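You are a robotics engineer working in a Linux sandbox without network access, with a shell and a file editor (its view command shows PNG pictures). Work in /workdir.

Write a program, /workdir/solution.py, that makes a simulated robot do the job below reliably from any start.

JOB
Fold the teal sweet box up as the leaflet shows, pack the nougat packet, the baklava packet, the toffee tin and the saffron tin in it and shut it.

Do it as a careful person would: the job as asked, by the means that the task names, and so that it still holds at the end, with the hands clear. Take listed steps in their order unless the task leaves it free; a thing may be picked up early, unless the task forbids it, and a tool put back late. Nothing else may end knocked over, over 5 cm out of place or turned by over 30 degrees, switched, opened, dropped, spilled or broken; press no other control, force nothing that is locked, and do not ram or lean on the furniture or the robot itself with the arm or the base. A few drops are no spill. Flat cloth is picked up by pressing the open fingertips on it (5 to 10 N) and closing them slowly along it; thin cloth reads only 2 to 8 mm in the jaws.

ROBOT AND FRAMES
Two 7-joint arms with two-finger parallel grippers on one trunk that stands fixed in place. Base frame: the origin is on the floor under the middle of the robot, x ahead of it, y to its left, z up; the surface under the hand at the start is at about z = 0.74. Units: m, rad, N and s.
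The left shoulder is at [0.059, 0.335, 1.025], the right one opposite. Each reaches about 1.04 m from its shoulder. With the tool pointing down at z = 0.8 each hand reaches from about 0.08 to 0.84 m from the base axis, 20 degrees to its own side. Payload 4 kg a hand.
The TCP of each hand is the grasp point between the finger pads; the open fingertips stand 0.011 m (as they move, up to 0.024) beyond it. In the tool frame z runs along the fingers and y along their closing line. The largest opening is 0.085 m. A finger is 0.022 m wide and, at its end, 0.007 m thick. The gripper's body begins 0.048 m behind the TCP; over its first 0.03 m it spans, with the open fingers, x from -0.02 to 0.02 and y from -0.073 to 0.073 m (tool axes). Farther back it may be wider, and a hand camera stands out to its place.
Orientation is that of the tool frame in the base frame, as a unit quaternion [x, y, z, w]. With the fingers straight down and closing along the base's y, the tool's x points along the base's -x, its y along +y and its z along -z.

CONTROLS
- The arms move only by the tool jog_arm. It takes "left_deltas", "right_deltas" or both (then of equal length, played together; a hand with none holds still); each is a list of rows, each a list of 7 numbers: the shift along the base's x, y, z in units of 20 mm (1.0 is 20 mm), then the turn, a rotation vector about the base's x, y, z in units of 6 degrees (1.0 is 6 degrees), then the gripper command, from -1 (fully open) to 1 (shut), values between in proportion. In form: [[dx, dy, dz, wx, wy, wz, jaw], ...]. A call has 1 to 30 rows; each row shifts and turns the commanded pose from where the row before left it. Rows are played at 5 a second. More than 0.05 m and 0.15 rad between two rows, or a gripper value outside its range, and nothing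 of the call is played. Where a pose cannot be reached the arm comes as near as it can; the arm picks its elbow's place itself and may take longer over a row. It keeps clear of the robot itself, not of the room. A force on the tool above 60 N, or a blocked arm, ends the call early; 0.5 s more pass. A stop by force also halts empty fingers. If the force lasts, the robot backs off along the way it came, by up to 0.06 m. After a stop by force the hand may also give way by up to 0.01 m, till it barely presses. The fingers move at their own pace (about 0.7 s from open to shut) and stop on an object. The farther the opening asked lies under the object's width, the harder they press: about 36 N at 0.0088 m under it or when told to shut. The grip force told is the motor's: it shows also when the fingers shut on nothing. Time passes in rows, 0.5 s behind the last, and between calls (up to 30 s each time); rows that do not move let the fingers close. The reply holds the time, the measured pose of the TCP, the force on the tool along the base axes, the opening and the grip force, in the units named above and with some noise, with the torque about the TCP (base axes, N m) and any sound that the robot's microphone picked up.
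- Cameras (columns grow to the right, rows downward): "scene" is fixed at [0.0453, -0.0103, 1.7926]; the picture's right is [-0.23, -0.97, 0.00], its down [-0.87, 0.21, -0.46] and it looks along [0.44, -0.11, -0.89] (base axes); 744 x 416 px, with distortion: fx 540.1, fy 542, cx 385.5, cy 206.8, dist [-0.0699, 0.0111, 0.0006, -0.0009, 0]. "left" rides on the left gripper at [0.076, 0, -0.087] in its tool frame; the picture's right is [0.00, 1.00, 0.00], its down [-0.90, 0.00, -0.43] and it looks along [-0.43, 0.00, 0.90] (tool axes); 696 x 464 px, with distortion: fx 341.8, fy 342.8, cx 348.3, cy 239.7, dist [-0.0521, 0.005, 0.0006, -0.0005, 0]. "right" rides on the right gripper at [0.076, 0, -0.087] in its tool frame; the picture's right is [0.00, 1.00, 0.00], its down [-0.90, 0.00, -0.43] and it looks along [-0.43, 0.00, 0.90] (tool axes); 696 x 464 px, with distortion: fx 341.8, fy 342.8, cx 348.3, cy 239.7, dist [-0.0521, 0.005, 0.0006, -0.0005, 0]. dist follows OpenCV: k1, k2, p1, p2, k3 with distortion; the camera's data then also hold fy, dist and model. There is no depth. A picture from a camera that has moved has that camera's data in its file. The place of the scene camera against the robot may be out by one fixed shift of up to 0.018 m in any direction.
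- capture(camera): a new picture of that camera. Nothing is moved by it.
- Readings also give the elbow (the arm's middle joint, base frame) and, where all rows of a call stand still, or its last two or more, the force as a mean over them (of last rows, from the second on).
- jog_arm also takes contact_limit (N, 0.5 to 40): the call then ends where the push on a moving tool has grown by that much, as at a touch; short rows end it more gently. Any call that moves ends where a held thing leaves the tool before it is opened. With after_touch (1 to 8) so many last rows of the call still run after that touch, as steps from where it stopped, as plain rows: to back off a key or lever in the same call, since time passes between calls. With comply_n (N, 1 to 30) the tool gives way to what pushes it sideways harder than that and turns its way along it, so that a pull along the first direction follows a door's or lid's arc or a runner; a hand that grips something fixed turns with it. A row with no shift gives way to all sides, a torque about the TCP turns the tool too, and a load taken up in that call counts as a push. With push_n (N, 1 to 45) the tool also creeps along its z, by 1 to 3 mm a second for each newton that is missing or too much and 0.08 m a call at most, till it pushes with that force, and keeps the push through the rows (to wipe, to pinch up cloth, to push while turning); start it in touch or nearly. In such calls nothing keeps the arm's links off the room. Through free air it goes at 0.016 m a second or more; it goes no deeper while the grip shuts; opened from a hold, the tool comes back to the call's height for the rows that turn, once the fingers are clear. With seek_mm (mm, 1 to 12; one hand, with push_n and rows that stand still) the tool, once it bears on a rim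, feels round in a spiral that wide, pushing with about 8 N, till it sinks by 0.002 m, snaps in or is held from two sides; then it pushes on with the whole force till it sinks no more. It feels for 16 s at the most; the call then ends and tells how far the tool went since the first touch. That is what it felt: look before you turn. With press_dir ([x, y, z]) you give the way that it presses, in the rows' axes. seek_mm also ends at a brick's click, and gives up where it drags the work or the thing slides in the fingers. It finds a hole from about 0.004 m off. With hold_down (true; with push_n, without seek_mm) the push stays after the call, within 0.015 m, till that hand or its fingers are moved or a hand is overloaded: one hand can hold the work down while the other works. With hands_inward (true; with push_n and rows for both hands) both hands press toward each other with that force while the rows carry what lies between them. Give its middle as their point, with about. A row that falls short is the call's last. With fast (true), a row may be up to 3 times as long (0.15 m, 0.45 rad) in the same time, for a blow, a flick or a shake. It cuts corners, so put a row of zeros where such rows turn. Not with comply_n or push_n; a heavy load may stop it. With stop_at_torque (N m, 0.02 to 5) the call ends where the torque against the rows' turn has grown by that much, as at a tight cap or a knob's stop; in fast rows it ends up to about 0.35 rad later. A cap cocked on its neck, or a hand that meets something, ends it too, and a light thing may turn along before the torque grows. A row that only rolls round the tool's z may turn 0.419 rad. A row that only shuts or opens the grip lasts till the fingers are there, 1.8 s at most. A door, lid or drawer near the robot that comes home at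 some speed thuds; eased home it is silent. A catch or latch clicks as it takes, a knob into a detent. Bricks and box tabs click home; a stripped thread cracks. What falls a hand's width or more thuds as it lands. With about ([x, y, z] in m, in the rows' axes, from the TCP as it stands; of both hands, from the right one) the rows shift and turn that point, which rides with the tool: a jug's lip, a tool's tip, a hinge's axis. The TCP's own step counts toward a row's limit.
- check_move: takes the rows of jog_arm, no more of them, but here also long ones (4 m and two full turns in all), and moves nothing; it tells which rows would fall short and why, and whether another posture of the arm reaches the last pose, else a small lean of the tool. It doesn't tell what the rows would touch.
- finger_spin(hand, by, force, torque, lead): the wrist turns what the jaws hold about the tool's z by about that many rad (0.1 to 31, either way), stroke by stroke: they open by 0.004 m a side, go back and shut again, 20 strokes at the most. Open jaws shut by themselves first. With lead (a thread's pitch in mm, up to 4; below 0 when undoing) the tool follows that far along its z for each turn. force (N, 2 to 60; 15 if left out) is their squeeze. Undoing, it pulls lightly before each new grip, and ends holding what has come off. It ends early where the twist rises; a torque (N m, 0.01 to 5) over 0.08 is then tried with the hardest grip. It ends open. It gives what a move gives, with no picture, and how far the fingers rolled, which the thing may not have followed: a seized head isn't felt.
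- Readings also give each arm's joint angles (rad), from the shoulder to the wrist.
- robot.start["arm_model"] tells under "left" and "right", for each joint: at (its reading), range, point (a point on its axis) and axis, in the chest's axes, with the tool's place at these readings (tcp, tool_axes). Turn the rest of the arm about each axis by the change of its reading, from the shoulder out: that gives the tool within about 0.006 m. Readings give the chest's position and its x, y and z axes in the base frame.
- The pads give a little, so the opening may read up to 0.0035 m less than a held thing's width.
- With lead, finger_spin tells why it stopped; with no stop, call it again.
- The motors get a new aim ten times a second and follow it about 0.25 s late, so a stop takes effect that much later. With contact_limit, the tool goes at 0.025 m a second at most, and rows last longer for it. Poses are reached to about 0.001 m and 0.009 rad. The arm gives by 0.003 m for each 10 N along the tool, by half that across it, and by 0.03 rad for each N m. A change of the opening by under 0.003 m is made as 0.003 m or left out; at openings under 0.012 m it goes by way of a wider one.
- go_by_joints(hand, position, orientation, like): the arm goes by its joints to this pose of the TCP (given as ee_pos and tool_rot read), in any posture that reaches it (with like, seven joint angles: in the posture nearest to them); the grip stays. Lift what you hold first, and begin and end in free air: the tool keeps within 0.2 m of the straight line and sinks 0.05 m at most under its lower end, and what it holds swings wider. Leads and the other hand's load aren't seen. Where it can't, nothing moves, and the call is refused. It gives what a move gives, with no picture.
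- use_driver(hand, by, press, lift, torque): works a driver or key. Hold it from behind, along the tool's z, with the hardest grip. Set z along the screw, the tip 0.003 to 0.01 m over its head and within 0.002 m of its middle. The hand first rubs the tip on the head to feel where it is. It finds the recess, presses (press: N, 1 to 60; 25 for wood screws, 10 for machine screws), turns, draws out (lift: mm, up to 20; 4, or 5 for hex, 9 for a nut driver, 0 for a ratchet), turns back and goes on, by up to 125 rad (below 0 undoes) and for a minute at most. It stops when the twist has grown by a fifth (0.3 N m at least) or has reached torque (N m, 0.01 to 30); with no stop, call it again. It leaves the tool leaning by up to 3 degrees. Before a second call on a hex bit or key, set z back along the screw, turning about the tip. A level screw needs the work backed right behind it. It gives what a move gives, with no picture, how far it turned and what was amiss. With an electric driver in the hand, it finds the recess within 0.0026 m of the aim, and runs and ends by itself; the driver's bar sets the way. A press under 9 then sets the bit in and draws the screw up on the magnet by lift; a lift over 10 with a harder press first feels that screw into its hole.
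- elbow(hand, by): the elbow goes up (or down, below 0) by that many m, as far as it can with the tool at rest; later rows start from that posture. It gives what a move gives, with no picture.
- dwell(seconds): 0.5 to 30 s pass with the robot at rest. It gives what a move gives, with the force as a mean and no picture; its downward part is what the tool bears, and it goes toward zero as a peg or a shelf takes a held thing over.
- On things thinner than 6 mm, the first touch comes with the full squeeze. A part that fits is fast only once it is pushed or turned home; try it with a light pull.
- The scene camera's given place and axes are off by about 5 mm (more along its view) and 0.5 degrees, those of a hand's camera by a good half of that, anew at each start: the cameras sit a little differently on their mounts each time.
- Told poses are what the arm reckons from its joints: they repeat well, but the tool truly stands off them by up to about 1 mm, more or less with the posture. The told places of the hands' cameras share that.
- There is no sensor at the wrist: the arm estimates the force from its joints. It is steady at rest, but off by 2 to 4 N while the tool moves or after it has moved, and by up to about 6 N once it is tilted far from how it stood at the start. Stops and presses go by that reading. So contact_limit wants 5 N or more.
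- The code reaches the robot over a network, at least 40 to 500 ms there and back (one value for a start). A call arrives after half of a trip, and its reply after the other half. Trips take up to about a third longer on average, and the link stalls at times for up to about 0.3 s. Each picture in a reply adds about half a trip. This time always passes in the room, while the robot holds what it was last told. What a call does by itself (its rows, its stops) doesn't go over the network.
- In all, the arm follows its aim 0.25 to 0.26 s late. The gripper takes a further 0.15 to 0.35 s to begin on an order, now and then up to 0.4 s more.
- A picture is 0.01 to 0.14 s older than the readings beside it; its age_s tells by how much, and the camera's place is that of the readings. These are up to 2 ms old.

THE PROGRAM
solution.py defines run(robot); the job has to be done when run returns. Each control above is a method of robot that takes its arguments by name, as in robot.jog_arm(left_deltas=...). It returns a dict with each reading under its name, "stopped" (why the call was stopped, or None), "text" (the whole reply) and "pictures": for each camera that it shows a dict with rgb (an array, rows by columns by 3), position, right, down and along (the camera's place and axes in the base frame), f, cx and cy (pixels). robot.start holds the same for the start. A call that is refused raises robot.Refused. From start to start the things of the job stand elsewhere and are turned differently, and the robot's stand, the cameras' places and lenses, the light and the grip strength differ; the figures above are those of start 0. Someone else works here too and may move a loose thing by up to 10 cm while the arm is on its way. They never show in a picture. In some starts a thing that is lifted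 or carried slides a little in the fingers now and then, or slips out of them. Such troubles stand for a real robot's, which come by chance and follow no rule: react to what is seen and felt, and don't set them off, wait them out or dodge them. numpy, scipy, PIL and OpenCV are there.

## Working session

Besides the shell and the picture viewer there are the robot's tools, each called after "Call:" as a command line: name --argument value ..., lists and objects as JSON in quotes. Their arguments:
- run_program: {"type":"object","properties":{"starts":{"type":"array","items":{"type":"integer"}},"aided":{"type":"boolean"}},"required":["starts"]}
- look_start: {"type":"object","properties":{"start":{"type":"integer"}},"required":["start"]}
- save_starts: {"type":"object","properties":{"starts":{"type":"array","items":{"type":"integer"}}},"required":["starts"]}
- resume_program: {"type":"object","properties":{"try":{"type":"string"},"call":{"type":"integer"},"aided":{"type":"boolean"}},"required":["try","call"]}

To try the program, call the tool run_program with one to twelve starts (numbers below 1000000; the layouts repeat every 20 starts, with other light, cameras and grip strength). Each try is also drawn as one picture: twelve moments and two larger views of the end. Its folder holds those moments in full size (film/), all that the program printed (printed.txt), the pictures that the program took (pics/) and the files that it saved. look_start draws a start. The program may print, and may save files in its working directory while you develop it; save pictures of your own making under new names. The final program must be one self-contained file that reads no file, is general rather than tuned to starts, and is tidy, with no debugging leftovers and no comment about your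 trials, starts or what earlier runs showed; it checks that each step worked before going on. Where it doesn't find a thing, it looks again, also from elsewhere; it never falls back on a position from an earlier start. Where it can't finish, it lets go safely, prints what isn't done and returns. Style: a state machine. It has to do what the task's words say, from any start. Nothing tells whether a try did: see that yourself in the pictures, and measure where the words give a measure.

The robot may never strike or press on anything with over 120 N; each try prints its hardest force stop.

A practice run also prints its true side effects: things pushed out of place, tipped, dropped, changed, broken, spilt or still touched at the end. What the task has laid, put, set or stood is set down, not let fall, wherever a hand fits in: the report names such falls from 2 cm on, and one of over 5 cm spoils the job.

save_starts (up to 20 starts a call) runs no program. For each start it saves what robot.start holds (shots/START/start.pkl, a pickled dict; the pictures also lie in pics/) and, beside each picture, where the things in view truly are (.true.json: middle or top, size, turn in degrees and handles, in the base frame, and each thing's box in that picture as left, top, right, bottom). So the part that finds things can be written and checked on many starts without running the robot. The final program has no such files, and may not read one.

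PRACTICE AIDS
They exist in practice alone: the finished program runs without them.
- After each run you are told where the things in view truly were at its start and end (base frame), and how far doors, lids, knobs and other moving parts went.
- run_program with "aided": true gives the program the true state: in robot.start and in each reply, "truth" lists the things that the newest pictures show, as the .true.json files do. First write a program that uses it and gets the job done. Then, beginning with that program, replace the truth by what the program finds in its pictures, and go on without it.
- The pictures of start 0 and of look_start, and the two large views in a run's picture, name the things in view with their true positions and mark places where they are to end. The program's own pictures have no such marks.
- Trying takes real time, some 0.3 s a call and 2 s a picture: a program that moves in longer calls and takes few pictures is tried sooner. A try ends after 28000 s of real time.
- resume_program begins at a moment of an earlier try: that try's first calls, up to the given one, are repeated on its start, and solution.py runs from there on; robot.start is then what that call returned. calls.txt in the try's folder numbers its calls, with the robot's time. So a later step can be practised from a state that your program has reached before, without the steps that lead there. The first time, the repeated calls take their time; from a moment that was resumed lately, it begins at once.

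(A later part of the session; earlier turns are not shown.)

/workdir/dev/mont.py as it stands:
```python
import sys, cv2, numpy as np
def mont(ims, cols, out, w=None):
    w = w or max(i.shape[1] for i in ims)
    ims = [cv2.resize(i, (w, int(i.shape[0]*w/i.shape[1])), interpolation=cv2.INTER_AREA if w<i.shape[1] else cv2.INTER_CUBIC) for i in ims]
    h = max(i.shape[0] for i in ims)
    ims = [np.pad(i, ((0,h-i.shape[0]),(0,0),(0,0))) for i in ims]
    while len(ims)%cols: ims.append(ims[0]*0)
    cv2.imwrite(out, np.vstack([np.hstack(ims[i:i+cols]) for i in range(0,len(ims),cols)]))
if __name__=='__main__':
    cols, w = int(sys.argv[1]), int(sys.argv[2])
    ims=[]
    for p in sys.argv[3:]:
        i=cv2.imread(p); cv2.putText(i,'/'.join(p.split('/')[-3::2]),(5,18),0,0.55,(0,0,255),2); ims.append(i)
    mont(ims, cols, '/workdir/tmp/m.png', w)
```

```bash
cd /workdir/dev; sed -n 1,330p f/e_job.py
```

```text
# ----------------------------------------------------------------------- the job

CAMERAS = ("scene", L, R)
LOCKED = {"front wall": 89.4, "wall top": 90, "inner wall": 89.3, "near side": 89.2, "far side": 89.2,
          "near front ear": 89.6, "far front ear": 89.6}
BACK_CREASE = np.array([-91.8, CARD / 2])   # v and w of the back wall's crease
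LID_CREASE = np.array([-91.8, 49.4])        # and of the lid's, with the back wall upright
LID_LENGTH, WALL = 173, 47.9


class Job:
    """The state machine: each state does one step, checks it and returns the next state."""

    STEPS = {
        "survey": "finding the box",
        "near_side": "folding the near side up",
        "far_side": "folding the far side up",
        "front_ears": "folding the front ears in",
        "inner_wall": "creasing the inner wall",
        "front_wall": "creasing the front wall",
        "roll_over": "rolling the front wall over the ears",
        "lock": "locking the inner wall",
        "back_ears": "folding the back ears in",
        "near_wing": "folding the near wing",
        "far_wing": "folding the far wing",
        "flap": "folding the lid's flap",
        "lift_lid": "lifting the lid off the mat",
        "back_wall": "raising the back wall",
        "pack": "packing the sweets",
        "shut": "shutting the lid",
    }

    def __init__(self, robot):
        self.robot, self.arms, self.box = robot, Arms(robot), Box()
        self.sweets = sweets()
        self.unpacked = list(self.sweets)
        self.balances = {}
        self.folding = {}     # the crease angles that the step in hand should leave
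        self.home = None      # where the box was first seen: the sweets lie to either side of it
        self.setbacks = dict.fromkeys(self.STEPS, 0)
        self.state = "survey"

    def run(self):
        while self.state:
            try:
                self.state = getattr(self, self.state)()
            except Setback as setback:
                print(f"Setback in {self.STEPS[self.state]}: {setback}")
                self.setbacks[self.state] += 1
                self.back_off()
                if self.setbacks[self.state] > (8 if self.state == "pack" else 4):
                    steps = list(self.STEPS)
                    print("Not done: " + ", ".join(self.STEPS[step] for step in steps[steps.index(self.state):]))
                    return
                self.state = setback.resume or self.state
        print("The box is folded, packed and shut.")

    # Looking and getting about

    def view(self, camera, reply):
        view = View(camera, reply["pictures"][camera], limbs(self.arms.readings, camera))
        view.mount(self.box.state[MOUNT[camera]])
        view.balance = self.balances.get(camera, view.balance)
        return view

    def views(self, cameras=CAMERAS):
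        return [self.view(camera, self.robot.capture(camera=camera)) for camera in cameras]

    def look(self, expected=None, cameras=CAMERAS):
        """Follows the box in new pictures, and returns them."""
        views = self.views(cameras)
        if not self.box.follow(views, expected or {}):
            raise Setback("the box isn't seen well")
        self.arms.frame = self.box.frame
        return views

    def check_fold(self, least, resume=None):
        """Sees that the creases in hand have stayed bent, together by least degrees or more."""
        self.look(self.folding)
        names, self.folding = list(self.folding), {}
        if sum(self.box[name] for name in names) < least:
            raise Setback(f"the {names[0]} didn't stay folded", resume)

    def travel(self, **ways):
        """Lifts the hands clear of the box and takes them along these ways; the shorter way waits for the longer."""
        arms, plans = self.arms, {}
        for hand, way in ways.items():
            here = at(*arms.pose(hand)[:4], arms.pose(hand)[4:6])
            height = max(self.box.height_along([here, *way]) + 28, 75)
            across = [at(*pose[:2], max(pose[2], height), pose[3], pose[4:6], pose[6]) for pose in way]
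            plans[hand] = [here, at(w=max(here[2], height))] + across
        count = max(map(len, plans.values()))
        arms.move(**{hand: plan[:2] + [STILL] * (count - len(plan)) + plan[2:] + [ways[hand][-1], STILL]
                     for hand, plan in plans.items()})
        for hand in ways:
            arms.sync(hand)

    def approach(self, **ways):
        """Travels, and makes sure that the box is still where it was."""
        self.travel(**ways)
        before = self.box.state[:4].copy()
        views = self.look()
        if np.abs((self.box.state[:4] - before) * (1, 1, 0, 3)).max() > 12:
            raise Setback("the box has moved")
        return views

    def back_off(self):
        """Puts back what is carried, lets go of the box and draws both hands clear of it."""
        arms = self.arms
        for _ in range(2):
            try:
                if self.arms.carried:
                    (hand, pose), self.arms.carried = self.arms.carried, None
                    if arms.gap(hand) > arms.aim(hand)[6] + 1:
                        self.travel(**{hand: [arms.frame.from_base(pose) + shift(w=20)]})
                        self.set_down(hand, arms.frame.from_base(pose))
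                ways = {}
                for hand in HANDS:
                    here = arms.pose(hand)
                    gap = min(here[6] + 18, 85) if here[6] > arms.aim(hand)[6] + 1.5 else KEEP
                    back = here[:3] - attitude(here)[:, 2] * max(0, min(90, 200 - here[2]))
                    ways[hand] = [at(*here[:3]), at(gap=gap), STILL, STILL, STILL, at(*back)]
                arms.move(**ways)
                self.look(self.folding)
                return
            except Setback as setback:
                print(f"While backing off: {setback}")

    def spot(self, sweet, views):
        return sweet.find(views, self.home.point([-10, -60, 0]), (252, 600), self.box.state[2] - 2, 0.22)

    def clear_lane(self, views, v_range, lanes):
        """The first of these u at which no sweet lies in a finger's way over that range of v."""
        rims = [self.box.frame.local(sweet.rim()) for sweet in self.sweets if self.spot(sweet, views) or sweet.place is not None]
        rims = np.vstack([np.full((1, 3), 1e3), *rims])
        along = np.maximum(np.maximum(v_range[0] - rims[:, 1], rims[:, 1] - v_range[1]), 0)
        return max(lanes, key=lambda u: min(np.hypot(rims[:, 0] - u, along).min(), 28))

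    # Folding a panel that lies flat

    def stroke(self, edge, hold, steps):
        """Plays (pose, push) steps, with the holding hand bearing against the push."""
        self.arms.move(**{edge.hand: [pose for pose, _ in steps],
                          hold.hand: [hold.against(-0.55 * push * edge.out[:2]) for _, push in steps]})

    def land(self, edge, hold, gap):
        """Presses the box down and feels for the mat just outside the edge."""
        arms, outside = self.arms, edge.length + 6
        doubt = min(2 * np.sqrt(self.box.covariance[2, 2]), 5)
        arms.move(**{edge.hand: [edge.at(outside, 9 + doubt, gap), edge.at(outside, -4 - doubt, gap), STILL],
                     hold.hand: [hold.above(0), hold.against()]})
        floor = arms.pose(edge.hand)[2] - edge.crease[2]
        if doubt and abs(floor) < 2 + 2 * doubt:
            self.box.take_height(self.box.state[2] + floor + 0.7)
            self.look()
            self.box.end_calibration()
            floor = arms.pose(edge.hand)[2] - edge.crease[2]
        if floor > 2:
            raise Setback("the finger didn't reach the mat")
        edge.crease[2] += floor

    def break_crease(self, edge, hold, push):
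        """Lifts the edge by friction: the two fingertips take turns, so that one gets a grip low on it."""
        self.land(edge, hold, 24)
        steps = [(0, 0, 6, -4, 0), (0, push / 2, 6, -4, 0), (0, push, 5, -4, 0), (0, push, 0, -4, 3)]
        steps += [(0, push, 0, -4, 6)] * 2 + [(0, push, 0, 4, 6)] * 2
        steps += [(a, push * min(1, 1.45 - a / 40), 0, 4, 6) for a in (3, 6, 9, 12, 15, 18, 21, 25, 30, 35)]
        self.stroke(edge, hold, [(edge.rocked(edge.arc(a, force, down), twist, roll), force * cosd(a))
                                 for a, force, down, twist, roll in steps])
        if self.arms.give(edge.hand) @ edge.out < 2.5:
            raise Setback("the finger slipped off the edge")

    def fold_panel(self, name, edge, hold, push, over, rest, via=()):
        """Folds a panel up and on along the (distance, w) points of over, and sees that it rests at about rest."""
        length, scale = edge.length, edge.length / 47
        if self.box[name] > rest - 13:
            return
        self.approach(**{edge.hand: [*via, edge.at(length + 6, 30, 24)], hold.hand: [hold.above(20)]})
        self.folding = {name: rest}
        if self.box[name] < 25:
            self.break_crease(edge, hold, push)
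        else:
            self.land(edge, hold, 24)
        back = [edge.at(length + 5, 31 * scale, 24), edge.at(length + 9, 12), STILL, STILL, STILL, STILL,
                edge.at(length + 5, 2), edge.at(length - 3, 2)]
        up = [edge.at(38 * scale, 3)] + [edge.at(d * scale, w * scale) for d, w in ((35, 9), (30, 16), (20, 23), (3, 27))]
        self.arms.move(**{edge.hand: back + up + [edge.at(*point) for point in over],
                          hold.hand: [hold.against()] * len(back) + [hold.against(-4 * edge.out[:2])]})
        self.check_fold(rest - 13)

    def fold_side(self, name, s, via=()):
        edge = Edge(self.arms, L, (s * 96.5, 18), (s, 0), 47, 180)
        over = [(-13, 26), (-24, 25), (-24, 25), (-3, 45), (16, 85)]
        self.fold_panel(name, edge, Hold(self.arms, R, -40 * s, -12), 20 - 2 * s, over, 60, via)

    def fold_wing(self, name, s, via):
        edge = Edge(self.arms, R, (s * 92, -258), (s, 0), 40, -180)
        over = [(-11, 22), (-22, 18), (-28, 10), (-31, 0), (-31, 0), (-20, 22), (-3, 38), (10, 80)]
        self.fold_panel(name, edge, Hold(self.arms, L, -50 * s, -228), 19.5 - 1.5 * s, over, 90, via)

    # The states

    def survey(self):
        arms, box, again = self.arms, self.box, self.setbacks["survey"]
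        views = self.views() if again else [self.view(camera, self.robot.start) for camera in CAMERAS]
        box.search(views, 330, (0,))
        box.follow(views, {})
        arms.frame = self.home = box.frame
        arms.move(left=[arms.reachable(L, at(0, 130 + 40 * again, 250, 180, (0, 0), 0)), STILL],
                  right=[arms.reachable(R, at(0, -260 - 40 * again, 250, -180, (0, 0), 0)), STILL], swing=16, fast=True)
        for view in self.look():
            balance = box.grey_balance(view)
            if balance is not None:
                self.balances[view.name] = balance
        self.travel(left=[at(-100, 170, 170, 180, (0, 0), 0)], right=[Hold(arms, R, 40, -12).above(110) + shift(v=-60)])
        arms.raise_elbows(*HANDS)
        self.look()
        return "near_side"

    def near_side(self):
        self.fold_side("near side", -1)
        return "far_side"

    def far_side(self):
        self.fold_side("far side", 1, [at(-100, 70, 85, 180, (0, 0), 0), at(0, 90, 95, 180, (0, 0), 0)])
        return "front_ears"

    def front_ears(self):
        arms = self.arms

        def finger(s, angle):
            off = np.interp(angle, (140, 172), (12, 7))
            u = 100 - 42 * sind(angle) + off * cosd(angle) + 14 * max(0, 1 - angle / 30)
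            v = 88 + 42 * cosd(angle) + off * sind(angle)
            lean = (s * 12 * cosd(angle), 16 + 4 * sind(angle))
            return arms.reachable(L, at(s * u, v, 9 + 8 * sind(angle), 180 + 0.45 * s * angle, lean, 0))
        hold = Hold(arms, R, -40, -12)
        for s, name in ((1, "far front ear"), (-1, "near front ear")):
            if self.box[name] > 70:
                continue
            start = arms.reachable(L, finger(s, 0) + shift(u=8 * s))
            self.travel(left=[start + shift(w=45)], right=[hold.above(8)])
            self.folding = {name: 88}
            arms.move(left=[start, *[finger(s, a) for a in (0, 20, 45, 70, 95, 120, 145, 160, 172)], STILL],
                      right=[hold.against()], step=30)
            arms.go(L, *[finger(s, a) for a in (140, 110, 80)], at(v=120, w=85, spin=180 + 20 * s))
            self.check_fold(70)
        return "inner_wall"

    def front_lane(self, views):
        return self.clear_lane(views, (195, 235), (-10, 10, -30, 30, -48, 48))

    def leaning(self, u, lean_u, *points):
        """Poses of the left finger, back toward the front wall, from (v, w, lean_v) points."""
        return [self.arms.reachable(L, at(u, v, w, 180, (lean_u, lean), 0)) for v, w, lean in points]

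    def inner_wall(self):
        arms = self.arms
        if self.box["wall top"] + self.box["inner wall"] > 45:
            return "front_wall"
        self.travel(left=[arms.reachable(L, at(0, 200, 130, 180, (0, 0), 0))])
        u = self.front_lane(self.look())
        edge, hold = Edge(arms, L, (u, 143), (0, 1), 50, 180, 6, 5), Hold(arms, R, u, 8)
        self.approach(left=[edge.at(56, 30)], right=[hold.above(20)])
        self.folding = {"inner wall": 32, "wall top": 32}
        self.land(edge, hold, 0)
        steps = [(0, 0, 5), (0, 6, 5), (0, 12, 3)] + [(a, 12, 0) for a in (4, 8, 12, 16, 20, 27, 32, 40, 46)] + [(53, 9, 0), (60, 7, 0)]
        self.stroke(edge, hold, [(edge.arc(*step), step[1] * cosd(step[0])) for step in steps])
        if arms.give(L) @ edge.out < 2.5:
            raise Setback("the finger slipped off the edge")
        arms.move(left=[edge.at(16, 43), *self.leaning(u, 0, (185, 44, 5), (206, 24, 18), (206, 7, 30))], right=[hold.against()])
        arms.go(L, *self.leaning(u, 0, (196, 6, 30), (192, 9, 30), (187, 15, 30), (179, 22, 30), (164, 28, 30),
                                 (146, 31, 30), (133, 29, 30), (124, 24, 30)), step=20)
        arms.go(L, *self.leaning(u, 0, (146, 33, 30), (172, 40, 30), (184, 56, 28), (178, 80, 27)))
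        self.check_fold(35)
        return "front_wall"

    def front_wall(self):
        arms = self.arms
        u = np.clip(arms.pose(R)[0], -30, 30)
        hold = Hold(arms, R, u, 8)

        def grip(wall, slope, along=20, gap=0):
            """The jaws on the inner wall, with the front wall at that angle."""
            v, w = (91.5, CARD / 2) + 48.2 * np.array([cosd(wall), sind(wall)]) + along * np.array([cosd(slope), sind(slope)])
            return arms.reachable(L, jaws(u, v, w, 180, (0, 90 - slope), gap))
        wall = max(self.box["front wall"], 0)
        slope = 63 + wall * 0.7
        self.travel(left=[grip(wall, slope, 76, 44)], right=[hold.above(8)])
        arms.move(left=[grip(wall, slope, 22, 44)], right=[hold.against()])
        arms.go(L, grip(wall, slope, 20, 8), grip(wall, slope), STILL, STILL, jaw=14)
        self.check_pinch(L, "the inner wall")
        self.folding = {"front wall": 33}
        pull = [grip(*angles) for angles in ((12, 68), (24, 75), (36, 82), (50, 88), (62, 92), (74, 95)) if angles[0] > wall]
        arms.go(L, *pull, STILL, grip(52, 92), grip(32, 88), grip(32, 88, gap=26), STILL, STILL, grip(32, 88, 70, 26))
        self.check_fold(20)
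        return "roll_over"

    def check_pinch(self, hand, what):
        if not 1.5 < self.arms.gap(hand) < 6:
            raise Setback(f"the fingers missed {what}")

    def side_grip(self, s, v):
        """The right hand's pose on a side wall that stands upright."""
        pose = at(s * 96.5, v, 18, -270, (0, -20), 0)
        while self.arms.stretch(R, pose) > 712 and pose[5] > -40:
            pose[5] -= 1
        return pose

    def roll_over(self):
        """The left finger rolls the front wall over the ears, while the right hand stands each side upright in turn."""
        arms = self.arms

        def pinch(s, pose, press):
            arms.go(R, pose + shift(16 * s, -20, 65, 44), pose + shift(u=16 * s, gap=44))
            arms.go(R, pose + shift(u=2 * s, gap=9), pose, STILL, STILL, arms.loaded(R, pose, press * UP), jaw=12)
            self.check_pinch(R, "the side wall")

        def release(pose):
            arms.go(R, pose, pose + shift(gap=22), STILL, STILL, pose + shift(0, -15, 65, 22))
        near, far = self.side_grip(-1, -20), self.side_grip(1, -55)
        self.travel(left=self.leaning(35, 4, (180, 75, 25)), right=[near + shift(-16, -20, 65, 44)])
        arms.raise_elbows(*HANDS)
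        self.look()
        arms.go(L, *self.leaning(35, 4, (168, 34, 33), (166, 32, 33)))
        pinch(-1, near, 10)
        arms.go(L, *self.leaning(35, 4, (146, 30, 35), (135, 38, 35), (121, 47, 35), (105, 55, 34), (88, 62, 31)), step=18)
        arms.go(L, *self.leaning(35, 4, (70, 64, 25), (58, 62, 20), (53, 59, 18)), step=14)
        release(near)
```

```bash
cd /workdir/dev; sed -n 330,620p f/e_job.py; cat f/h.py
```

```text
        release(near)
        pinch(1, far, 0)
        arms.go(L, *self.leaning(35, 4, (51, 50, 18), (49, 40, 18)), step=8)
        release(far)
        self.folding = {name: self.box[name] for name in LOCKED}
        self.look(dict(LOCKED, **{"wall top": 65, "inner wall": 40}))
        return "lock"

    def lock(self):
        """The left jaws bite the doubled wall together, and the right finger presses its tabs into their slots."""
        arms, clicks = self.arms, self.arms.clicks
        lean_u = arms.reachable(L, at(55, 75, 15, 180, (12, 0)))[4]

        def bite(inner, outer, w, lean=0):
            return jaws(55, (inner + outer) / 2, w + 11 * abs(sind(lean_u)), 180, (lean_u, lean), outer - inner)

        def finger(v, w, lean=(-10, -20)):
            return arms.reachable(R, at(-54, v, w, -270, lean, 0))
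        hold, top = Hold(arms, R, -38, 5, force=20), finger(88, 59, (-20, -18))
        try:
            arms.move(left=[at(lean=(max(lean_u, 4), 22))],
                      right=[at(0, -70, 100, gap=0), finger(10, 85), finger(46, 62), finger(47, 38)])
            arms.go(L, at(35, 50, 52), at(50, 72, 80, 180, (lean_u, 8)), bite(44, 99, 75), STILL, STILL, bite(44, 99, 54), bite(44, 98, 40))
            arms.move(left=[bite(44, 97, 36), bite(47, 95, 28), bite(52, 94, 22)], right=[finger(48, 30), finger(50, 22), finger(54, 15)])
            arms.move(left=[STILL, bite(56, 94, 17, -2), bite(61, 94, 13, -5), bite(66, 94, 9, -7)],
                      right=[finger(35, 16), hold.above(8), hold.above(0), hold.against()])
            for _ in range(4):
                arms.go(L, bite(86, 86, 10, -7), STILL, STILL)
                arms.go(L, bite(86, 86, 11, 4), bite(86, 86, 12, 15), STILL, swing=6)
                arms.go(L, bite(88, 88, 11), STILL)
                if arms.gap(L) < 11:
                    break
            arms.go(R, hold.above(0), hold.above(60), top + shift(w=14), top)
            for force in (30, 42, 42):
                arms.move(left=[STILL, at(gap=13), STILL, STILL, STILL], right=[arms.loaded(R, top - shift(w=5), force * UP)])
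                if arms.clicks > clicks:
                    break
                arms.go(L, at(gap=0), STILL, STILL, STILL)
            arms.go(L, at(gap=26), STILL, STILL)
            arms.move(left=[STILL, at(w=85)], right=[top, top + shift(w=30)])
        except Setback as setback:
            if arms.clicks == clicks:
                raise Setback(str(setback), "roll_over")
            self.back_off()
        if arms.clicks == clicks:
            raise Setback("the tabs didn't click", "roll_over")
        self.box.firm, self.folding = LOCKED, {}
        return "back_ears"

    def back_ears(self):
        arms = self.arms

        def finger(s, angle, off=15, w=24):
            u, v = 96.5 - 40 * sind(angle) + off * cosd(angle), -88 - 40 * cosd(angle) - off * sind(angle)
            return arms.reachable(R, at(s * u, v, w, -180, (0, -10), 0))
        hold = Hold(arms, L, 0, 42, 22)
        if arms.aim(R)[3] < -200:
            arms.go(R, at(w=100), at(-110, -60, 110, lean=(0, 0), gap=0), at(-130, -140, 110))
            arms.go(R, at(spin=-180), swing=23)
        for s, name in ((-1, "near back ear"), (1, "far back ear")):
            if self.box[name] > 75:
                continue
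            self.approach(left=[hold.above(20)], right=[finger(s, 0, 24, 75)])
            self.folding = {name: 90}
            arms.move(left=[hold.above(0), hold.against()], right=[STILL, finger(s, 0, 24)])
            arms.go(R, *[finger(s, a) for a in (0, 30, 60, 90, 120)], finger(s, 150, 13), finger(s, 172, 8), STILL, step=24)
            arms.go(R, finger(s, 140), finger(s, 100), finger(s, 75, 18), finger(s, 75, 18, 75))
            self.check_fold(75)
        return "near_wing"

    def near_wing(self):
        self.fold_wing("near wing", -1, [at(60, -260, 100, -180, (0, 0), 0), at(-150, -300, 100, -180, (0, 0), 0)])
        return "far_wing"

    def far_wing(self):
        self.fold_wing("far wing", 1, [at(-120, -350, 85, -180, (0, 0), 0), at(60, -350, 90, -180, (0, 0), 0)])
        return "flap"

    def flap(self):
        """The flap is folded only square: it must spring back, to bear on the front wall and hold the lid shut."""
        arms = self.arms
        self.travel(right=[arms.reachable(R, at(60, -340, 130, -200, (0, 0), 0))])
        u = self.clear_lane(self.look(), (-385, -352), (0, 20, -20, 38, -38))
        edge = Edge(arms, R, (u, -312.7), (0, -1), 39.3, -270)
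        over = [(-5, 25), (-5, 25), (15, 28), (28, 40), (20, 75)]
        self.fold_panel("flap", edge, Hold(arms, L, u, -205, 20), 20, over, 45)
        return "lift_lid"

    def lift_lid(self):
        """Lifts the lid by its near wing, far enough for the back wall's crease to keep it off the mat."""
        arms = self.arms

        def wing(angle, pull=0, gap=0, height=16):
            v, w = BACK_CREASE + (165 + pull) * np.array([-cosd(angle), sind(angle)]) + height * np.array([sind(angle), cosd(angle)])
            return arms.reachable(R, jaws(-91.5, v, w, -270, (0, 0.8 * angle - 20), gap))
        hold, start = Hold(arms, L, 0, 42, 22), max(self.box["back wall"], 0)
        self.travel(left=[hold.above(60)], right=[wing(start, gap=30, height=75)])
        arms.raise_elbows(L)
        self.approach(left=[hold.above(20)])
        arms.move(left=[hold.above(0), hold.against()], jaw=20,
                  right=[STILL, wing(start, gap=30), wing(start, gap=8), wing(start), STILL, STILL])
        self.check_pinch(R, "the wing")
        self.folding = {"back wall": 15, "lid": 0}
        arc = ((4, 1), (10, 3), (18, 4), (26, 4), (34, 3), (45, 2), (56, 1))
        arms.go(R, *[wing(angle, pull) for angle, pull in arc if angle > start], step=36)
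        arms.go(R, wing(44), wing(32), wing(20), wing(20, gap=24), STILL, STILL, wing(20, gap=24, height=62))
        self.check_fold(8)
        return "back_wall"

    def behind_lid(self, angle, along, lean):
        """The right finger on the outside of the lid: to 90 the back wall turns with it, then the lid alone."""
        crease, along = (BACK_CREASE, along + WALL) if angle <= 90 else (LID_CREASE, along)
        touch = crease + along * np.array([-cosd(angle), sind(angle)]) - CARD / 2 * np.array([sind(angle), cosd(angle)])
        return self.arms.reachable(R, at(0, *(touch - 11 * np.array([cosd(lean), sind(lean)])), -270, (0, -lean), 0))

    def under_lid(self, angle):
        """The right finger as a wedge under the lid's end."""
        end = BACK_CREASE + (WALL + LID_LENGTH + 1.5) * np.array([-cosd(angle), sind(angle)])
        tip = end + 25 * np.array([sind(30), -cosd(30)]) - 11 * np.array([cosd(30), sind(30)])
        return self.arms.reachable(R, at(0, *tip, -270, (0, -30), 0))

    def back_wall(self):
        arms, box = self.arms, self.box
        hold, angle = Hold(arms, L, 0, 42, 22), max(box["back wall"] + box["lid"] - 3, 10)
        start = self.under_lid(angle) + shift(v=-30)
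        self.travel(left=[hold.above(8)], right=[start + shift(0, -30, 60)])
        rise = [self.under_lid(a) for a in (14, 23, 34, 46, 60) if a > angle]
        rise += [self.behind_lid(75, 148, 28), self.behind_lid(90, 148, 22)]
        self.folding = {"back wall": 30.5, "lid": 0}
        arms.move(left=[hold.against()], right=[start, *rise, self.behind_lid(98, 148, 22), STILL])
        arms.go(R, *rise[::-1][:4], self.under_lid(34), self.under_lid(34) + shift(0, -50, 40))
        self.check_fold(24, "lift_lid")
        return "pack"

    def seek(self, sweet):
        """Finds the sweet beside the box, from ever new places; tells whether it did."""
        arms = self.arms
        if self.spot(sweet, self.look()):
            return True
        for u, v in ((-40, 0), (-150, 60), (90, 40)):
            self.travel(left=[arms.reachable(L, at(u, 330 + v, 250, 190, (0, 0), 0))],
                        right=[arms.reachable(R, at(u, -440 - v, 250, -190, (0, 0), 0))])
            if self.spot(sweet, self.look()):
                return True
        sweet.ruled_out.clear()
        return False

    def grasp_pose(self, hand, sweet):
        """The pose with the jaws just round the sweet, their camera turned away from the box if it can be."""
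        arms, side = self.arms, SIGN[hand]
        u, v, _ = arms.frame.local([*sweet.place[:2], 0])
        if not sweet.round:
            spin = (sweet.place[2] - arms.frame.yaw - side * 230 + 90) % 180 - 90 + side * 230
        else:
            spin = side * (270 if arms.stretch(hand, at(u, v, 0, 0, (0, 0))) > 300 else 180)
        return arms.reachable(hand, jaws(u, v, 2.5, spin, (0, 0), sweet.size[1]), most_lean=15)

    def set_down(self, hand, pose):
        arms = self.arms
        arms.go(hand, pose + shift(w=12), STILL)
        arms.go(hand, pose - shift(w=3), contact_limit=7)
        arms.go(hand, at(gap=pose[6] + 11), STILL, STILL, STILL)
        self.arms.carried = None
        arms.go(hand, at(w=110))

    def pick_up(self, hand, sweet):
        arms, width = self.arms, sweet.size[1]
        opening = shift(gap=min(28, 85 - width))
        for _ in range(3):
            grasp = self.grasp_pose(hand, sweet)
            self.travel(**{hand: [grasp + opening + shift(w=100)]})
            for height in (100, 45):
                arms.go(hand, grasp + opening + shift(w=height), STILL)
                before = sweet.place
                if not sweet.find(self.views([hand]), before, 132, self.box.state[2] - 2):
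                    sweet.ruled_out.append(before)
                    raise Setback(f"the {sweet.name} isn't where it was seen")
                turned = abs((sweet.place[2] - before[2] + 90) % 180 - 90)
                if np.linalg.norm(sweet.place[:2] - before[:2]) > 12 or turned > 15:
                    break
                if height == 100:
                    finer = self.grasp_pose(hand, sweet)
                    finer[3] += 180 * np.round((grasp[3] - finer[3]) / 180)
                    grasp = finer
            else:
                grasp -= shift(gap=3.5)
                arms.go(hand, grasp + opening + shift(w=25), grasp + opening, STILL, grasp + shift(gap=11), grasp, STILL, STILL)
                self.arms.carried = hand, arms.frame.to_base(grasp)
                arms.go(hand, at(w=30), STILL)
                if not self.holds(hand):
                    raise Setback(f"the fingers didn't get the {sweet.name}")
                return grasp
        raise Setback(f"the {sweet.name} keeps moving")

    def holds(self, hand):
        return self.arms.readings[hand + "_gripper_force"] > 2

    def in_tray(self, sweet):
        return np.all(np.abs(self.box.frame.local(sweet.rim())[:, :2]) < (97, 92))

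    def put_in(self, hand, sweet, grasp):
        arms, spin = self.arms, SIGN[hand] * 270
        lean = turn([0, 0, spin - grasp[3]])[:2, :2] @ grasp[4:6]
        place = jaws(*sweet.slot, CARD + 5, spin, lean, grasp[6])
        self.travel(**{hand: [place + shift(w=62)]})
        if not self.holds(hand):
            raise Setback(f"the {sweet.name} slipped out")
        before = self.box.state[:2].copy()
        self.look(cameras=("scene", hand))
        if np.linalg.norm(self.box.state[:2] - before) > 12:
            self.travel(**{hand: [place + shift(w=62)]})
        self.set_down(hand, place)

    def pack(self):
        arms, sweet = self.arms, self.unpacked[0]
        away = {L: at(0, 230, 150, 270, (0, 0), 0), R: at(0, -370, 200, -270, (0, 0), 0)}
        in_the_way = {hand: [arms.reachable(hand, away[hand])] for hand in HANDS if abs(arms.pose(hand)[1]) < 150}
        if in_the_way:
            self.travel(**in_the_way)
        if not self.seek(sweet):
            raise Setback(f"the {sweet.name} isn't seen")
        found = sweet.place
        u, v, _ = arms.frame.local([*found[:2], 0])
        hand = L if v > -80 else R
        if self.in_tray(sweet):
            self.travel(**{hand: [arms.reachable(hand, at(u, v, 110, SIGN[hand] * 270, (0, 0), 60))]})
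        else:
            self.put_in(hand, sweet, self.pick_up(hand, sweet))
        seen = sweet.find(self.views([hand, "scene"]), arms.frame.origin, 92, arms.frame.origin[2] + CARD)
        if not (seen and self.in_tray(sweet)):
            sweet.ruled_out.append(found)
            raise Setback(f"the {sweet.name} isn't seen in the box")
        self.unpacked.remove(sweet)
        return "pack" if self.unpacked else "shut"

    def on_flap(self, lid, flap):
        """The left finger on the outside of the flap, at those angles of the lid and the flap."""
        way = np.array([sind(lid + flap), cosd(lid + flap)])
        v, w = LID_CREASE + LID_LENGTH * np.array([sind(lid), cosd(lid)]) + 22 * way + CARD / 2 * np.array([-way[1], way[0]])
        return self.arms.reachable(L, at(0, v + 11 * cosd(15), w - 11 * sind(15), 270, (0, 15), 0))

    def shut(self):
        arms, box = self.arms, self.box
        angle = box["back wall"] + box["lid"]
        stop = arms.reachable(L, at(0, 105, 14, 270, (0, 28), 0))
        brace = arms.reachable(R, at(0, -93.3 - 11 * cosd(15), 43 - 11 * sind(15), -270, (0, -15), 0))
        way = [self.under_lid(a) for a in (34, 46, 60) if a > angle - 5]
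        way += [self.behind_lid(a, 140, lean) for a, lean in ((75, 28), (90, 22), (110, 20), (130, 22), (145, 25), (158, 25))]
        self.approach(left=[stop + shift(0, 35, 70)], right=[way[0] + shift(0, -54, 60)])
        self.folding = {"lid": 92, "back wall": 89, "flap": 88}
        arms.move(left=[stop + shift(v=10), stop], right=[way[0] + shift(v=-14)])
        arms.go(R, *way, STILL)

        # The left finger takes the lid over by its flap, and the right one goes to back the wall.
        rest = np.clip(box["flap"], 45, 60)
        arms.go(L, stop + shift(v=14), stop + shift(0, 50, 60), at(v=150, w=130),
                self.on_flap(68, rest) + shift(w=22), STILL, self.on_flap(68, rest + 9), STILL)
        arms.go(R, way[-1] + shift(0, -14, 20), brace + shift(0, -20, 55), brace + shift(v=-10), STILL, brace, STILL)
        tuck = ((70, 68, 3), (72, 82, 4.5), (73, 92, 5.5), (73.5, 106, 6), (76.5, 106, 6), (79.5, 103, 6))
        arms.move(left=[pose for lid, flap, push in tuck for pose in (arms.loaded(L, self.on_flap(lid, flap), (0, push, 0)), STILL)],
                  right=[pose for _, _, push in tuck for pose in (arms.loaded(R, brace, (0, -push, 0)), STILL)])
        arms.move(left=[self.on_flap(80, 92), self.on_flap(80, 92) + shift(v=14), STILL], right=[brace], step=10)

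        def on_lid(lid):
            v, w = LID_CREASE + 160 * np.array([sind(lid), cosd(lid)]) + (11 * cosd(15) - 21, 1.5 + 11 * sind(15))
            return arms.reachable(L, at(0, v, w, 270, (0, 15), 0))
        arms.go(L, at(v=115, w=112), on_lid(80) + shift(v=21, w=25), on_lid(80) + shift(w=6), STILL)
        arms.go(L, on_lid(84), on_lid(87), on_lid(89), on_lid(91), contact_limit=12)
        arms.move(left=[at(w=75), at(0, 170, 190)], right=[brace + shift(v=-15), at(0, -220, 190)])
        self.robot.dwell(seconds=2)
        self.look(self.folding)
        if box["back wall"] < 82 or box["back wall"] + box["lid"] < 177:
            raise Setback("the lid didn't stay shut")
        return None


def run(robot):
    Job(robot).run()

# ===== dev harness
import pickle, time, sys
_log = open('log.txt', 'w'); _looks = open('looks.pkl', 'wb')
def print(*a): _log.write(' '.join(str(x) for x in a) + '\n'); _log.flush()
I = lambda a, n=0: ",".join(f"{x:.{n}f}" for x in np.round(a, n) + 0.0)
TN = {n: "teal sweet box " + n.replace("far", "left").replace("near", "right").replace("wing", "lid wing").replace("flap", "lid flap") for n in ANGLE}
SH = {n: "".join(w[0] for w in n.split()).replace("f", "F", n.startswith("far")) if n != "flap" else "fl" for n in ANGLE}
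PIV = {"": (0, 0), "inner wall": (0, 170), "wall top": (0, 143.1), "front wall": (0, 115.8), "lid": (0, -226.2), "back wall": (0, -116), "lid flap": (0, -332.1),
       "left lid wing": (110.5, -229.5), "right lid wing": (-110.5, -229.5), "left front ear": (120.5, 117.3), "right front ear": (-120.5, 117.3),
       "left side": (120.9, 0), "right side": (-120.9, 0), "left back ear": (120.3, -115.5), "right back ear": (-120.3, -115.5)}
class Spy:
    def __init__(s, robot):
        s.r, s.start, s.Refused, s.truth, s.shown, s.fresh, s.n = robot, robot.start, robot.Refused, {}, {}, {}, 0
        s.note(robot.start)
    def note(s, r):
        s.clock = r.get("clock", getattr(s, "clock", 0))
        if "clock" in r: s.last = r
        for t in r.get("truth") or []: s.truth[t["name"]] = t; s.fresh[t["name"]] = s.clock
        extra = [e for e in r["text"].split("\n") if e and not e.startswith(("clock", "left_", "right_", "chest", "stop", "left joints", "right joints", "hardest", "elbow", "picture", "truth"))]
        extra = [e for e in extra if not e.endswith("as far as the arm can: row 1")]
        if extra and s.n and "clock" in r: print("   NOTE", " / ".join(extra)[:300])
        if r.get("stopped"): print("   STOP", r["stopped"][:110])
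    def __getattr__(s, name):
        def call(**kw):
            r = getattr(s.r, name)(**kw); s.n += 1; s.note(r)
            if name == "capture":
                pickle.dump(("capture", s.n, kw["camera"], {k: v for k, v in {**s.last, **r}.items() if k not in ("pictures", "text")}), _looks); _looks.flush()
            return r
        return call
    def frame(s):
        a, b = [], []
        for k, uv in PIV.items():
            t = s.truth.get(("teal sweet box " + k).strip())
            if t and s.fresh[t["name"]] > s.clock - 1.5 and abs(t["centre"][2] - 0.7455) < 0.0012: a.append(uv); b.append(np.array(t["centre"][:2]) * 1000)
        t = s.truth.get("teal sweet box")
        if not t: return None
        if len(a) < 3: return np.array([t["centre"][0] * 1000, t["centre"][1] * 1000, 743.6, t["yaw"] % 360 - 180])
        a, b = np.array(a), np.array(b); ac, bc = a - a.mean(0), b - b.mean(0)
        th = np.degrees(np.arctan2((ac[:, 0] * bc[:, 1] - ac[:, 1] * bc[:, 0]).sum(), (ac * bc).sum()))
        return np.array([*(b.mean(0) - turn([0, 0, th])[:2, :2] @ a.mean(0)), 743.6, th])
    def angles(s):
        now = {SH[n]: round(s.truth[t]["now"]) for n, t in TN.items() if t in s.truth}
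        out = " ".join(f"{k}={v}" for k, v in now.items() if abs(v - s.shown.get(k, 0)) > 1)
        s.shown.update({k: v for k, v in now.items() if abs(v - s.shown.get(k, 0)) > 1})
        return out
_move = Arms.move
def move(self, left=(), right=(), **kw):
    try: _move(self, left, right, **kw)
    finally:
        s = self.robot; r = self.readings; f = sys._getframe(1)
        if f.f_code.co_name == "go": f = f.f_back
        print(f" {s.n} t{r['clock']:.0f} {f.f_code.co_name[:9]}", *[f"{h[0]} {I(self.pose(h)[:3])} d{I(self.give(h))} F{I(np.array(r[h + '_ft_force']) @ self.frame.axes)}" + (f" g{self.gap(h):.1f}/{r[h + '_gripper_force']:.0f}" if self.gap(h) > 0.5 else "") for h, w in zip(HANDS, (left, right)) if len(w)], s.angles())
Arms.move = move
_follow, _fit = Box.follow, Box.fit
def fit(self, *a): q = _fit(self, *a); self.quality += q; return q
Box.fit = fit
def follow(self, views, expected):
    s = JOB.robot; t0 = time.process_time()
    pickle.dump(("follow", s.n, [v.name for v in views], self.state.copy(), self.covariance.copy(), dict(self.firm), expected, s.frame(), {n: s.truth[t]["now"] for n, t in TN.items() if t in s.truth}), _looks); _looks.flush()
    self.quality = []; ok = _follow(self, views, expected); tf = s.frame()
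    off = "" if tf is None else " ".join(f"{SH[n]}:{self[n]:.0f}/{s.truth[t]['now']:.0f}" for n, t in TN.items() if t in s.truth and (n in expected or abs(self[n] - s.truth[t]["now"]) > 7))
    print(f"  LOOK {s.n} ok={ok} q{self.quality} cpu{time.process_time() - t0:.2f}", "at " + I(self.state[:4]), "" if tf is None else "err " + I(self.state[:4] - tf, 1), off if tf is not None else " ".join(f"{SH[n]}:{self[n]:.0f}" for n in expected))
    return ok
Box.follow = follow
_find, _cand = Sweet.find, Sweet.candidates
def cand(self, *a): self.debug = _cand(self, *a); return self.debug
Sweet.candidates = cand
def find(self, views, middle, half, floor, *a):
    s = JOB.robot
    pickle.dump(("find", s.n, [v.name for v in views], self.name, np.array(middle), half, floor, JOB.box.state.copy(), dict(JOB.balances), s.truth.get(self.name)), _looks); _looks.flush()
    ok = _find(self, views, middle, half, floor, *a); t = s.truth.get(self.name)
    def err(p):
        if not t: return I(p)
        e = p - [*(np.array(t["centre"][:2]) * 1000), t["yaw"]]; e[2] = 0 if self.round else (e[2] + 90) % 180 - 90; return "e" + I(e)
    print(f"  FIND {s.n} {self.name[:3]} {ok}", *[("*" if p is self.place else "") + f"{err(p)} f{f:.2f} m{m:.2f}" for p, f, m in self.debug], "" if not t else f"true {I(JOB.box.frame.local(np.array(t['centre']) * 1000))} y{t['yaw']} t{t.get('tilt')}")
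    return ok
Sweet.find = find
def traced(name):
    f = getattr(Job, name)
    def g(self):
        print(f"== {name} call {self.robot.n} t{self.robot.clock:.0f}")
        return NEXT.get(name, lambda j, n: n)(self, f(self))
    setattr(Job, name, g)
for _n in Job.STEPS: traced(_n)
NEXT = {}
def begin(job): pass
def run(robot):
    global JOB
    JOB = Job(Spy(robot)); begin(JOB)
    try: JOB.run()
    except Exception:
        import traceback; print(traceback.format_exc())
```

```bash
cd /workdir/dev; cat rp.py sm.py ds.py tv4.py; ls /workdir /workdir/runs* 2>/dev/null | head -60; nproc
```

```text
"""Replay of a run's looks: rp.load(dir) -> (captures by harness call number, events)."""
import pickle, json, glob, os, numpy as np, cv2, time, sys
for f in ('a_base','c_box','d_sweets'): exec(open(f'/workdir/dev/f/{f}.py').read())
from mont import mont
np.set_printoptions(suppress=True, linewidth=200, precision=1)
class Run:
    def __init__(s, d):
        s.d = d = '/workdir/runs/' + d; s.ev = []; s.cap = {}
        pics = sorted(p for p in glob.glob(d + '/pics/*.png') if not os.path.basename(p).startswith('000'))
        with open(d + '/looks.pkl', 'rb') as f:
            while True:
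                try: e = pickle.load(f)
                except EOFError: break
                if e[0] == 'capture':
                    p = pics[len(s.cap)]; assert e[2] in p; s.cap[e[1]] = (p, e[2], e[3])
                elif e[1]: s.ev.append(e)
    def img(s, n): return cv2.imread(s.cap[n][0])
    def view(s, n, state=None, balances={}):
        p, cam, r = s.cap[n]; pic = json.load(open(p[:-4] + '.json')); pic['rgb'] = cv2.imread(p)[..., ::-1]
        v = View(cam, pic, limbs(r, cam)); v.readings = r
        if state is not None: v.mount(state[MOUNT[cam]])
        v.balance = balances.get(cam, v.balance); return v
    def views(s, n, cams, state=None, balances={}):
        return [s.view(max(k for k in s.cap if k <= n and s.cap[k][1] == c), state, balances) for c in cams]
if __name__ == '__main__':
    ims = []; R_ = {}
    for a in sys.argv[3:]:
        d, ns = a.split(':'); r = Run(d)
        ims += [r.img(int(n)) for n in ns.split(',')]
    mont(ims, int(sys.argv[1]), '/workdir/tmp/m.png', int(sys.argv[2]))
"""Compact summary of a run's logs."""
import sys,glob,re
runs=sorted(glob.glob('/workdir/runs/*')); n=sys.argv[1] if len(sys.argv)>1 else runs[-1].split('/')[-1][:3]
for d in sorted(glob.glob(f'/workdir/runs/{n}_*')):
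    try: L=open(d+'/log.txt').read().split('\n')
    except FileNotFoundError: print(d,'no log'); continue
    print('##',d.split('/')[-1]); st=''; A={}; last=''; marks=[]
    for l in L:
        if l.startswith('=='): st=l.split()[1]; marks.append(f"{st[:6]}@{l.split()[3]}")
        elif re.match(r' \d+ t',l): last=l.split()[0]; A.update(dict(re.findall(r'(\w+)=(-?\d+)',l)))
        elif l.startswith('  LOOK'):
            e=re.search(r'err (\S+)',l); bad=[m for m in re.findall(r'(\w+):(-?\d+)/(-?\d+)',l) if m[0] not in('wt','iw') and abs(int(m[1])-int(m[2]))>12]
            if 'ok=False' in l or e and max(abs(float(x)) for x in e[1].split(','))>3.2 and st!='survey' or bad and st not in('roll_over','lift_lid','back_wall'): print('   ',st,l.strip()[:150])
        elif l.startswith('  FIND'):
            e=re.search(r'\*e(\S+)',l)
            if st=='pack' and (' False ' in l or e and max(abs(float(x)) for x in e[1].split(','))>4.5): print('   ',l.strip()[:150])
        elif l.strip(): print('   ',st,last,l.strip().replace('; the commanded pose is now the measured one','')[:140])
    if '-m' in sys.argv: print('   ',*marks)
    print('    END',' '.join(f'{k}={v}' for k,v in A.items()))
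from rp import *
rows=[]
for d in sys.argv[1:]:
    r=Run(d); seen=set()
    for e in r.ev:
        if e[0]!='find': continue
        _,n,cams,name,mid,half,floor,state,bal,t=e
        if not t: continue
        s=[x for x in sweets() if x.name==name][0]
        tp=np.array([*(np.array(t['centre'])*1000)]); top=tp[2]+s.size[2]/2
        for v in r.views(n,cams,state,bal):
            key=(name,v.name,tuple((v.place/20).round()),tuple((tp/10).round()))
            if key in seen: continue
            seen.add(key)
            s.place=np.array([tp[0],tp[1],t['yaw']])
            g=np.stack(np.meshgrid(np.linspace(-.33,.33,9)*s.size[0],np.linspace(-.33,.33,9)*s.size[1],[0]),-1).reshape(-1,3)
            px,dep=v.project(Frame(tp[0],tp[1],top,t['yaw']).point(g))
            if dep.min()<40 or (v.sample(v.hidden,px[None],1)>0).mean()>0.1: continue
            col=(v.sample(v.rgb,px[None])[0]*v.balance).mean(0)
            p,f=s.match([v],np.array([tp[0],tp[1],top]))
            intray=np.abs(Frame(*state[:4]).local(tp)[:2]).max()<95
            rows.append((name[:3],d[-2:],n,v.name,intray,dep.mean(),col,f,np.linalg.norm(p[:2]-tp[:2]),v.sample(s.cue(v),px[None]).mean()))
pickle.dump(rows,open('/workdir/tmp/ds.pkl','wb'))
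for nm in ('nou','tof','bak','saf'):
    for cam in ('scene','hand'):
        R_=[x for x in rows if x[0]==nm and (x[3]=='scene')==(cam=='scene')]
        c=np.array([x[6] for x in R_]); b=c.max(1)+25
        q=lambda a:np.percentile(a,[0,10,50,90,100]).round(2).tolist()
        print(nm,cam,len(R_),'r-g',q((c[:,0]-c[:,1])/b),'b-g',q((c[:,2]-c[:,1])/b),'\n    max',q(c.max(1).round()),'fit',q([x[7] for x in R_]),'err',q([round(x[8]) for x in R_]),'cue',q([float(x[9]) for x in R_]))
from tv1 import *
exec(open('f/d_sweets.py').read())
np.set_printoptions(precision=0)
for k in range(20):
    box,views,q,ts=first(k); T=truth(k)
    for v in views:
        b=box.grey_balance(v)
        if b is not None: v.balance=b
    out=[]
    for s in sweets():
        t0=time.process_time()
        ok=s.find(views,box.state[:2]+(-10,-60),(252,600),box.state[2]-2,0.22); dt=time.process_time()-t0
        t=T[s.name]; tp=np.array([*(np.array(t['centre'][:2])*1000),t['yaw']])
        def err(p):
            e=p-tp; e[:2]-=(box.state[:2]-tframe(T)[:2]); e[2]=0 if s.round else (e[2]+90)%180-90; return e
        out.append(str(err(s.place)) if ok else 'MISS')
    print(k,' | '.join(out),round(dt,2))
/workdir:
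dev
pics
runs
shots
solution.py
start0
tmp

/workdir/runs:
002_start0
003_start0
003_start15
003_start2
004_start0
004_start15
004_start17
004_start2
005_start0
005_start15
005_start17
006_start0
006_start7
007_start0
008_start0
008_start7
009_start0
009_start2
009_start3
009_start5
009_start7
010_start0
010_start2
010_start7
011_start0
011_start4
011_start7
011_start9
012_start0
012_start4
012_start5
012_start7
013_start0
013_start13
013_start4
014_start0
014_start4
014_start5
015_start0
015_start2
015_start4
015_start5
015_start8
016_start0
016_start2
016_start4
016_start5
016_start8
016_start9
017_start2
2
```

```bash
cd /workdir/dev; cat fake2.py; cat e18.py | sed -n 1,200p | grep -n "def " 
```

```text
"""Dry run with stubbed vision and contact: checks row limits and Python errors."""
import sys, os, importlib.util, numpy as np
src=open('/workdir/dev/fake.py').read(); exec(src[:src.index("os.chdir")])
os.chdir('/workdir/tmp')
for k in sys.argv[1:]:
    sp = importlib.util.spec_from_file_location('sol', '/workdir/solution.py'); m = importlib.util.module_from_spec(sp); sp.loader.exec_module(m)
    f = Fake(int(k)); T={t['name']:t for t in f.start['truth']}
    def follow(self, views, expected):
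        t=T['teal sweet box']; self.state[:4]=t['centre'][0]*1000,t['centre'][1]*1000,744,t['yaw']%360-180
        for n,a in expected.items(): self[n]=a
        return True
    m.Box.follow=follow; m.Box.search=lambda *a:None; m.Job.views=lambda s,c=m.CAMERAS:[f.capture(x) for x in c][:0]
    give=m.Arms.give; m.Arms.give=lambda s,h: (lambda p:np.array([np.sign(p[0])*9*(abs(p[0])>100),9*np.sign(p[1]),0]))(s.pose(h))
    m.Job.check_pinch=lambda *a:None; m.Job.holds=lambda *a:True; m.Job.in_tray=lambda s,sw: abs(s.arms.pose('left')[1])<60 or abs(s.arms.pose('right')[1])<60
    def find(s,*a): t=T[s.name]; s.place=np.array([t['centre'][0]*1000,t['centre'][1]*1000,t['yaw']]); s.n=getattr(s,'n',0)+1; return True
    m.Sweet.find=find
    land=m.Job.land
    def land2(s,*a):
        s.box.end_calibration(); land(s,*a); a[0].crease[2]+=4
    m.Job.land=land2
    mv=m.Arms.move
    def mv2(s,*a,**k):
        mv(s,*a,**k); s.clicks+=abs(s.gap('left')-13)<0.1
    m.Arms.move=mv2
    m.run(f); print(k, 'ok', f.r['clock'], f.calls)
    if os.path.exists('log.txt'): print(''.join(l for l in open('log.txt') if not l.startswith(' ') or 'File' in l or 'Error' in l or '-v' in os.environ.get('V','')))
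2:def run(robot):
```

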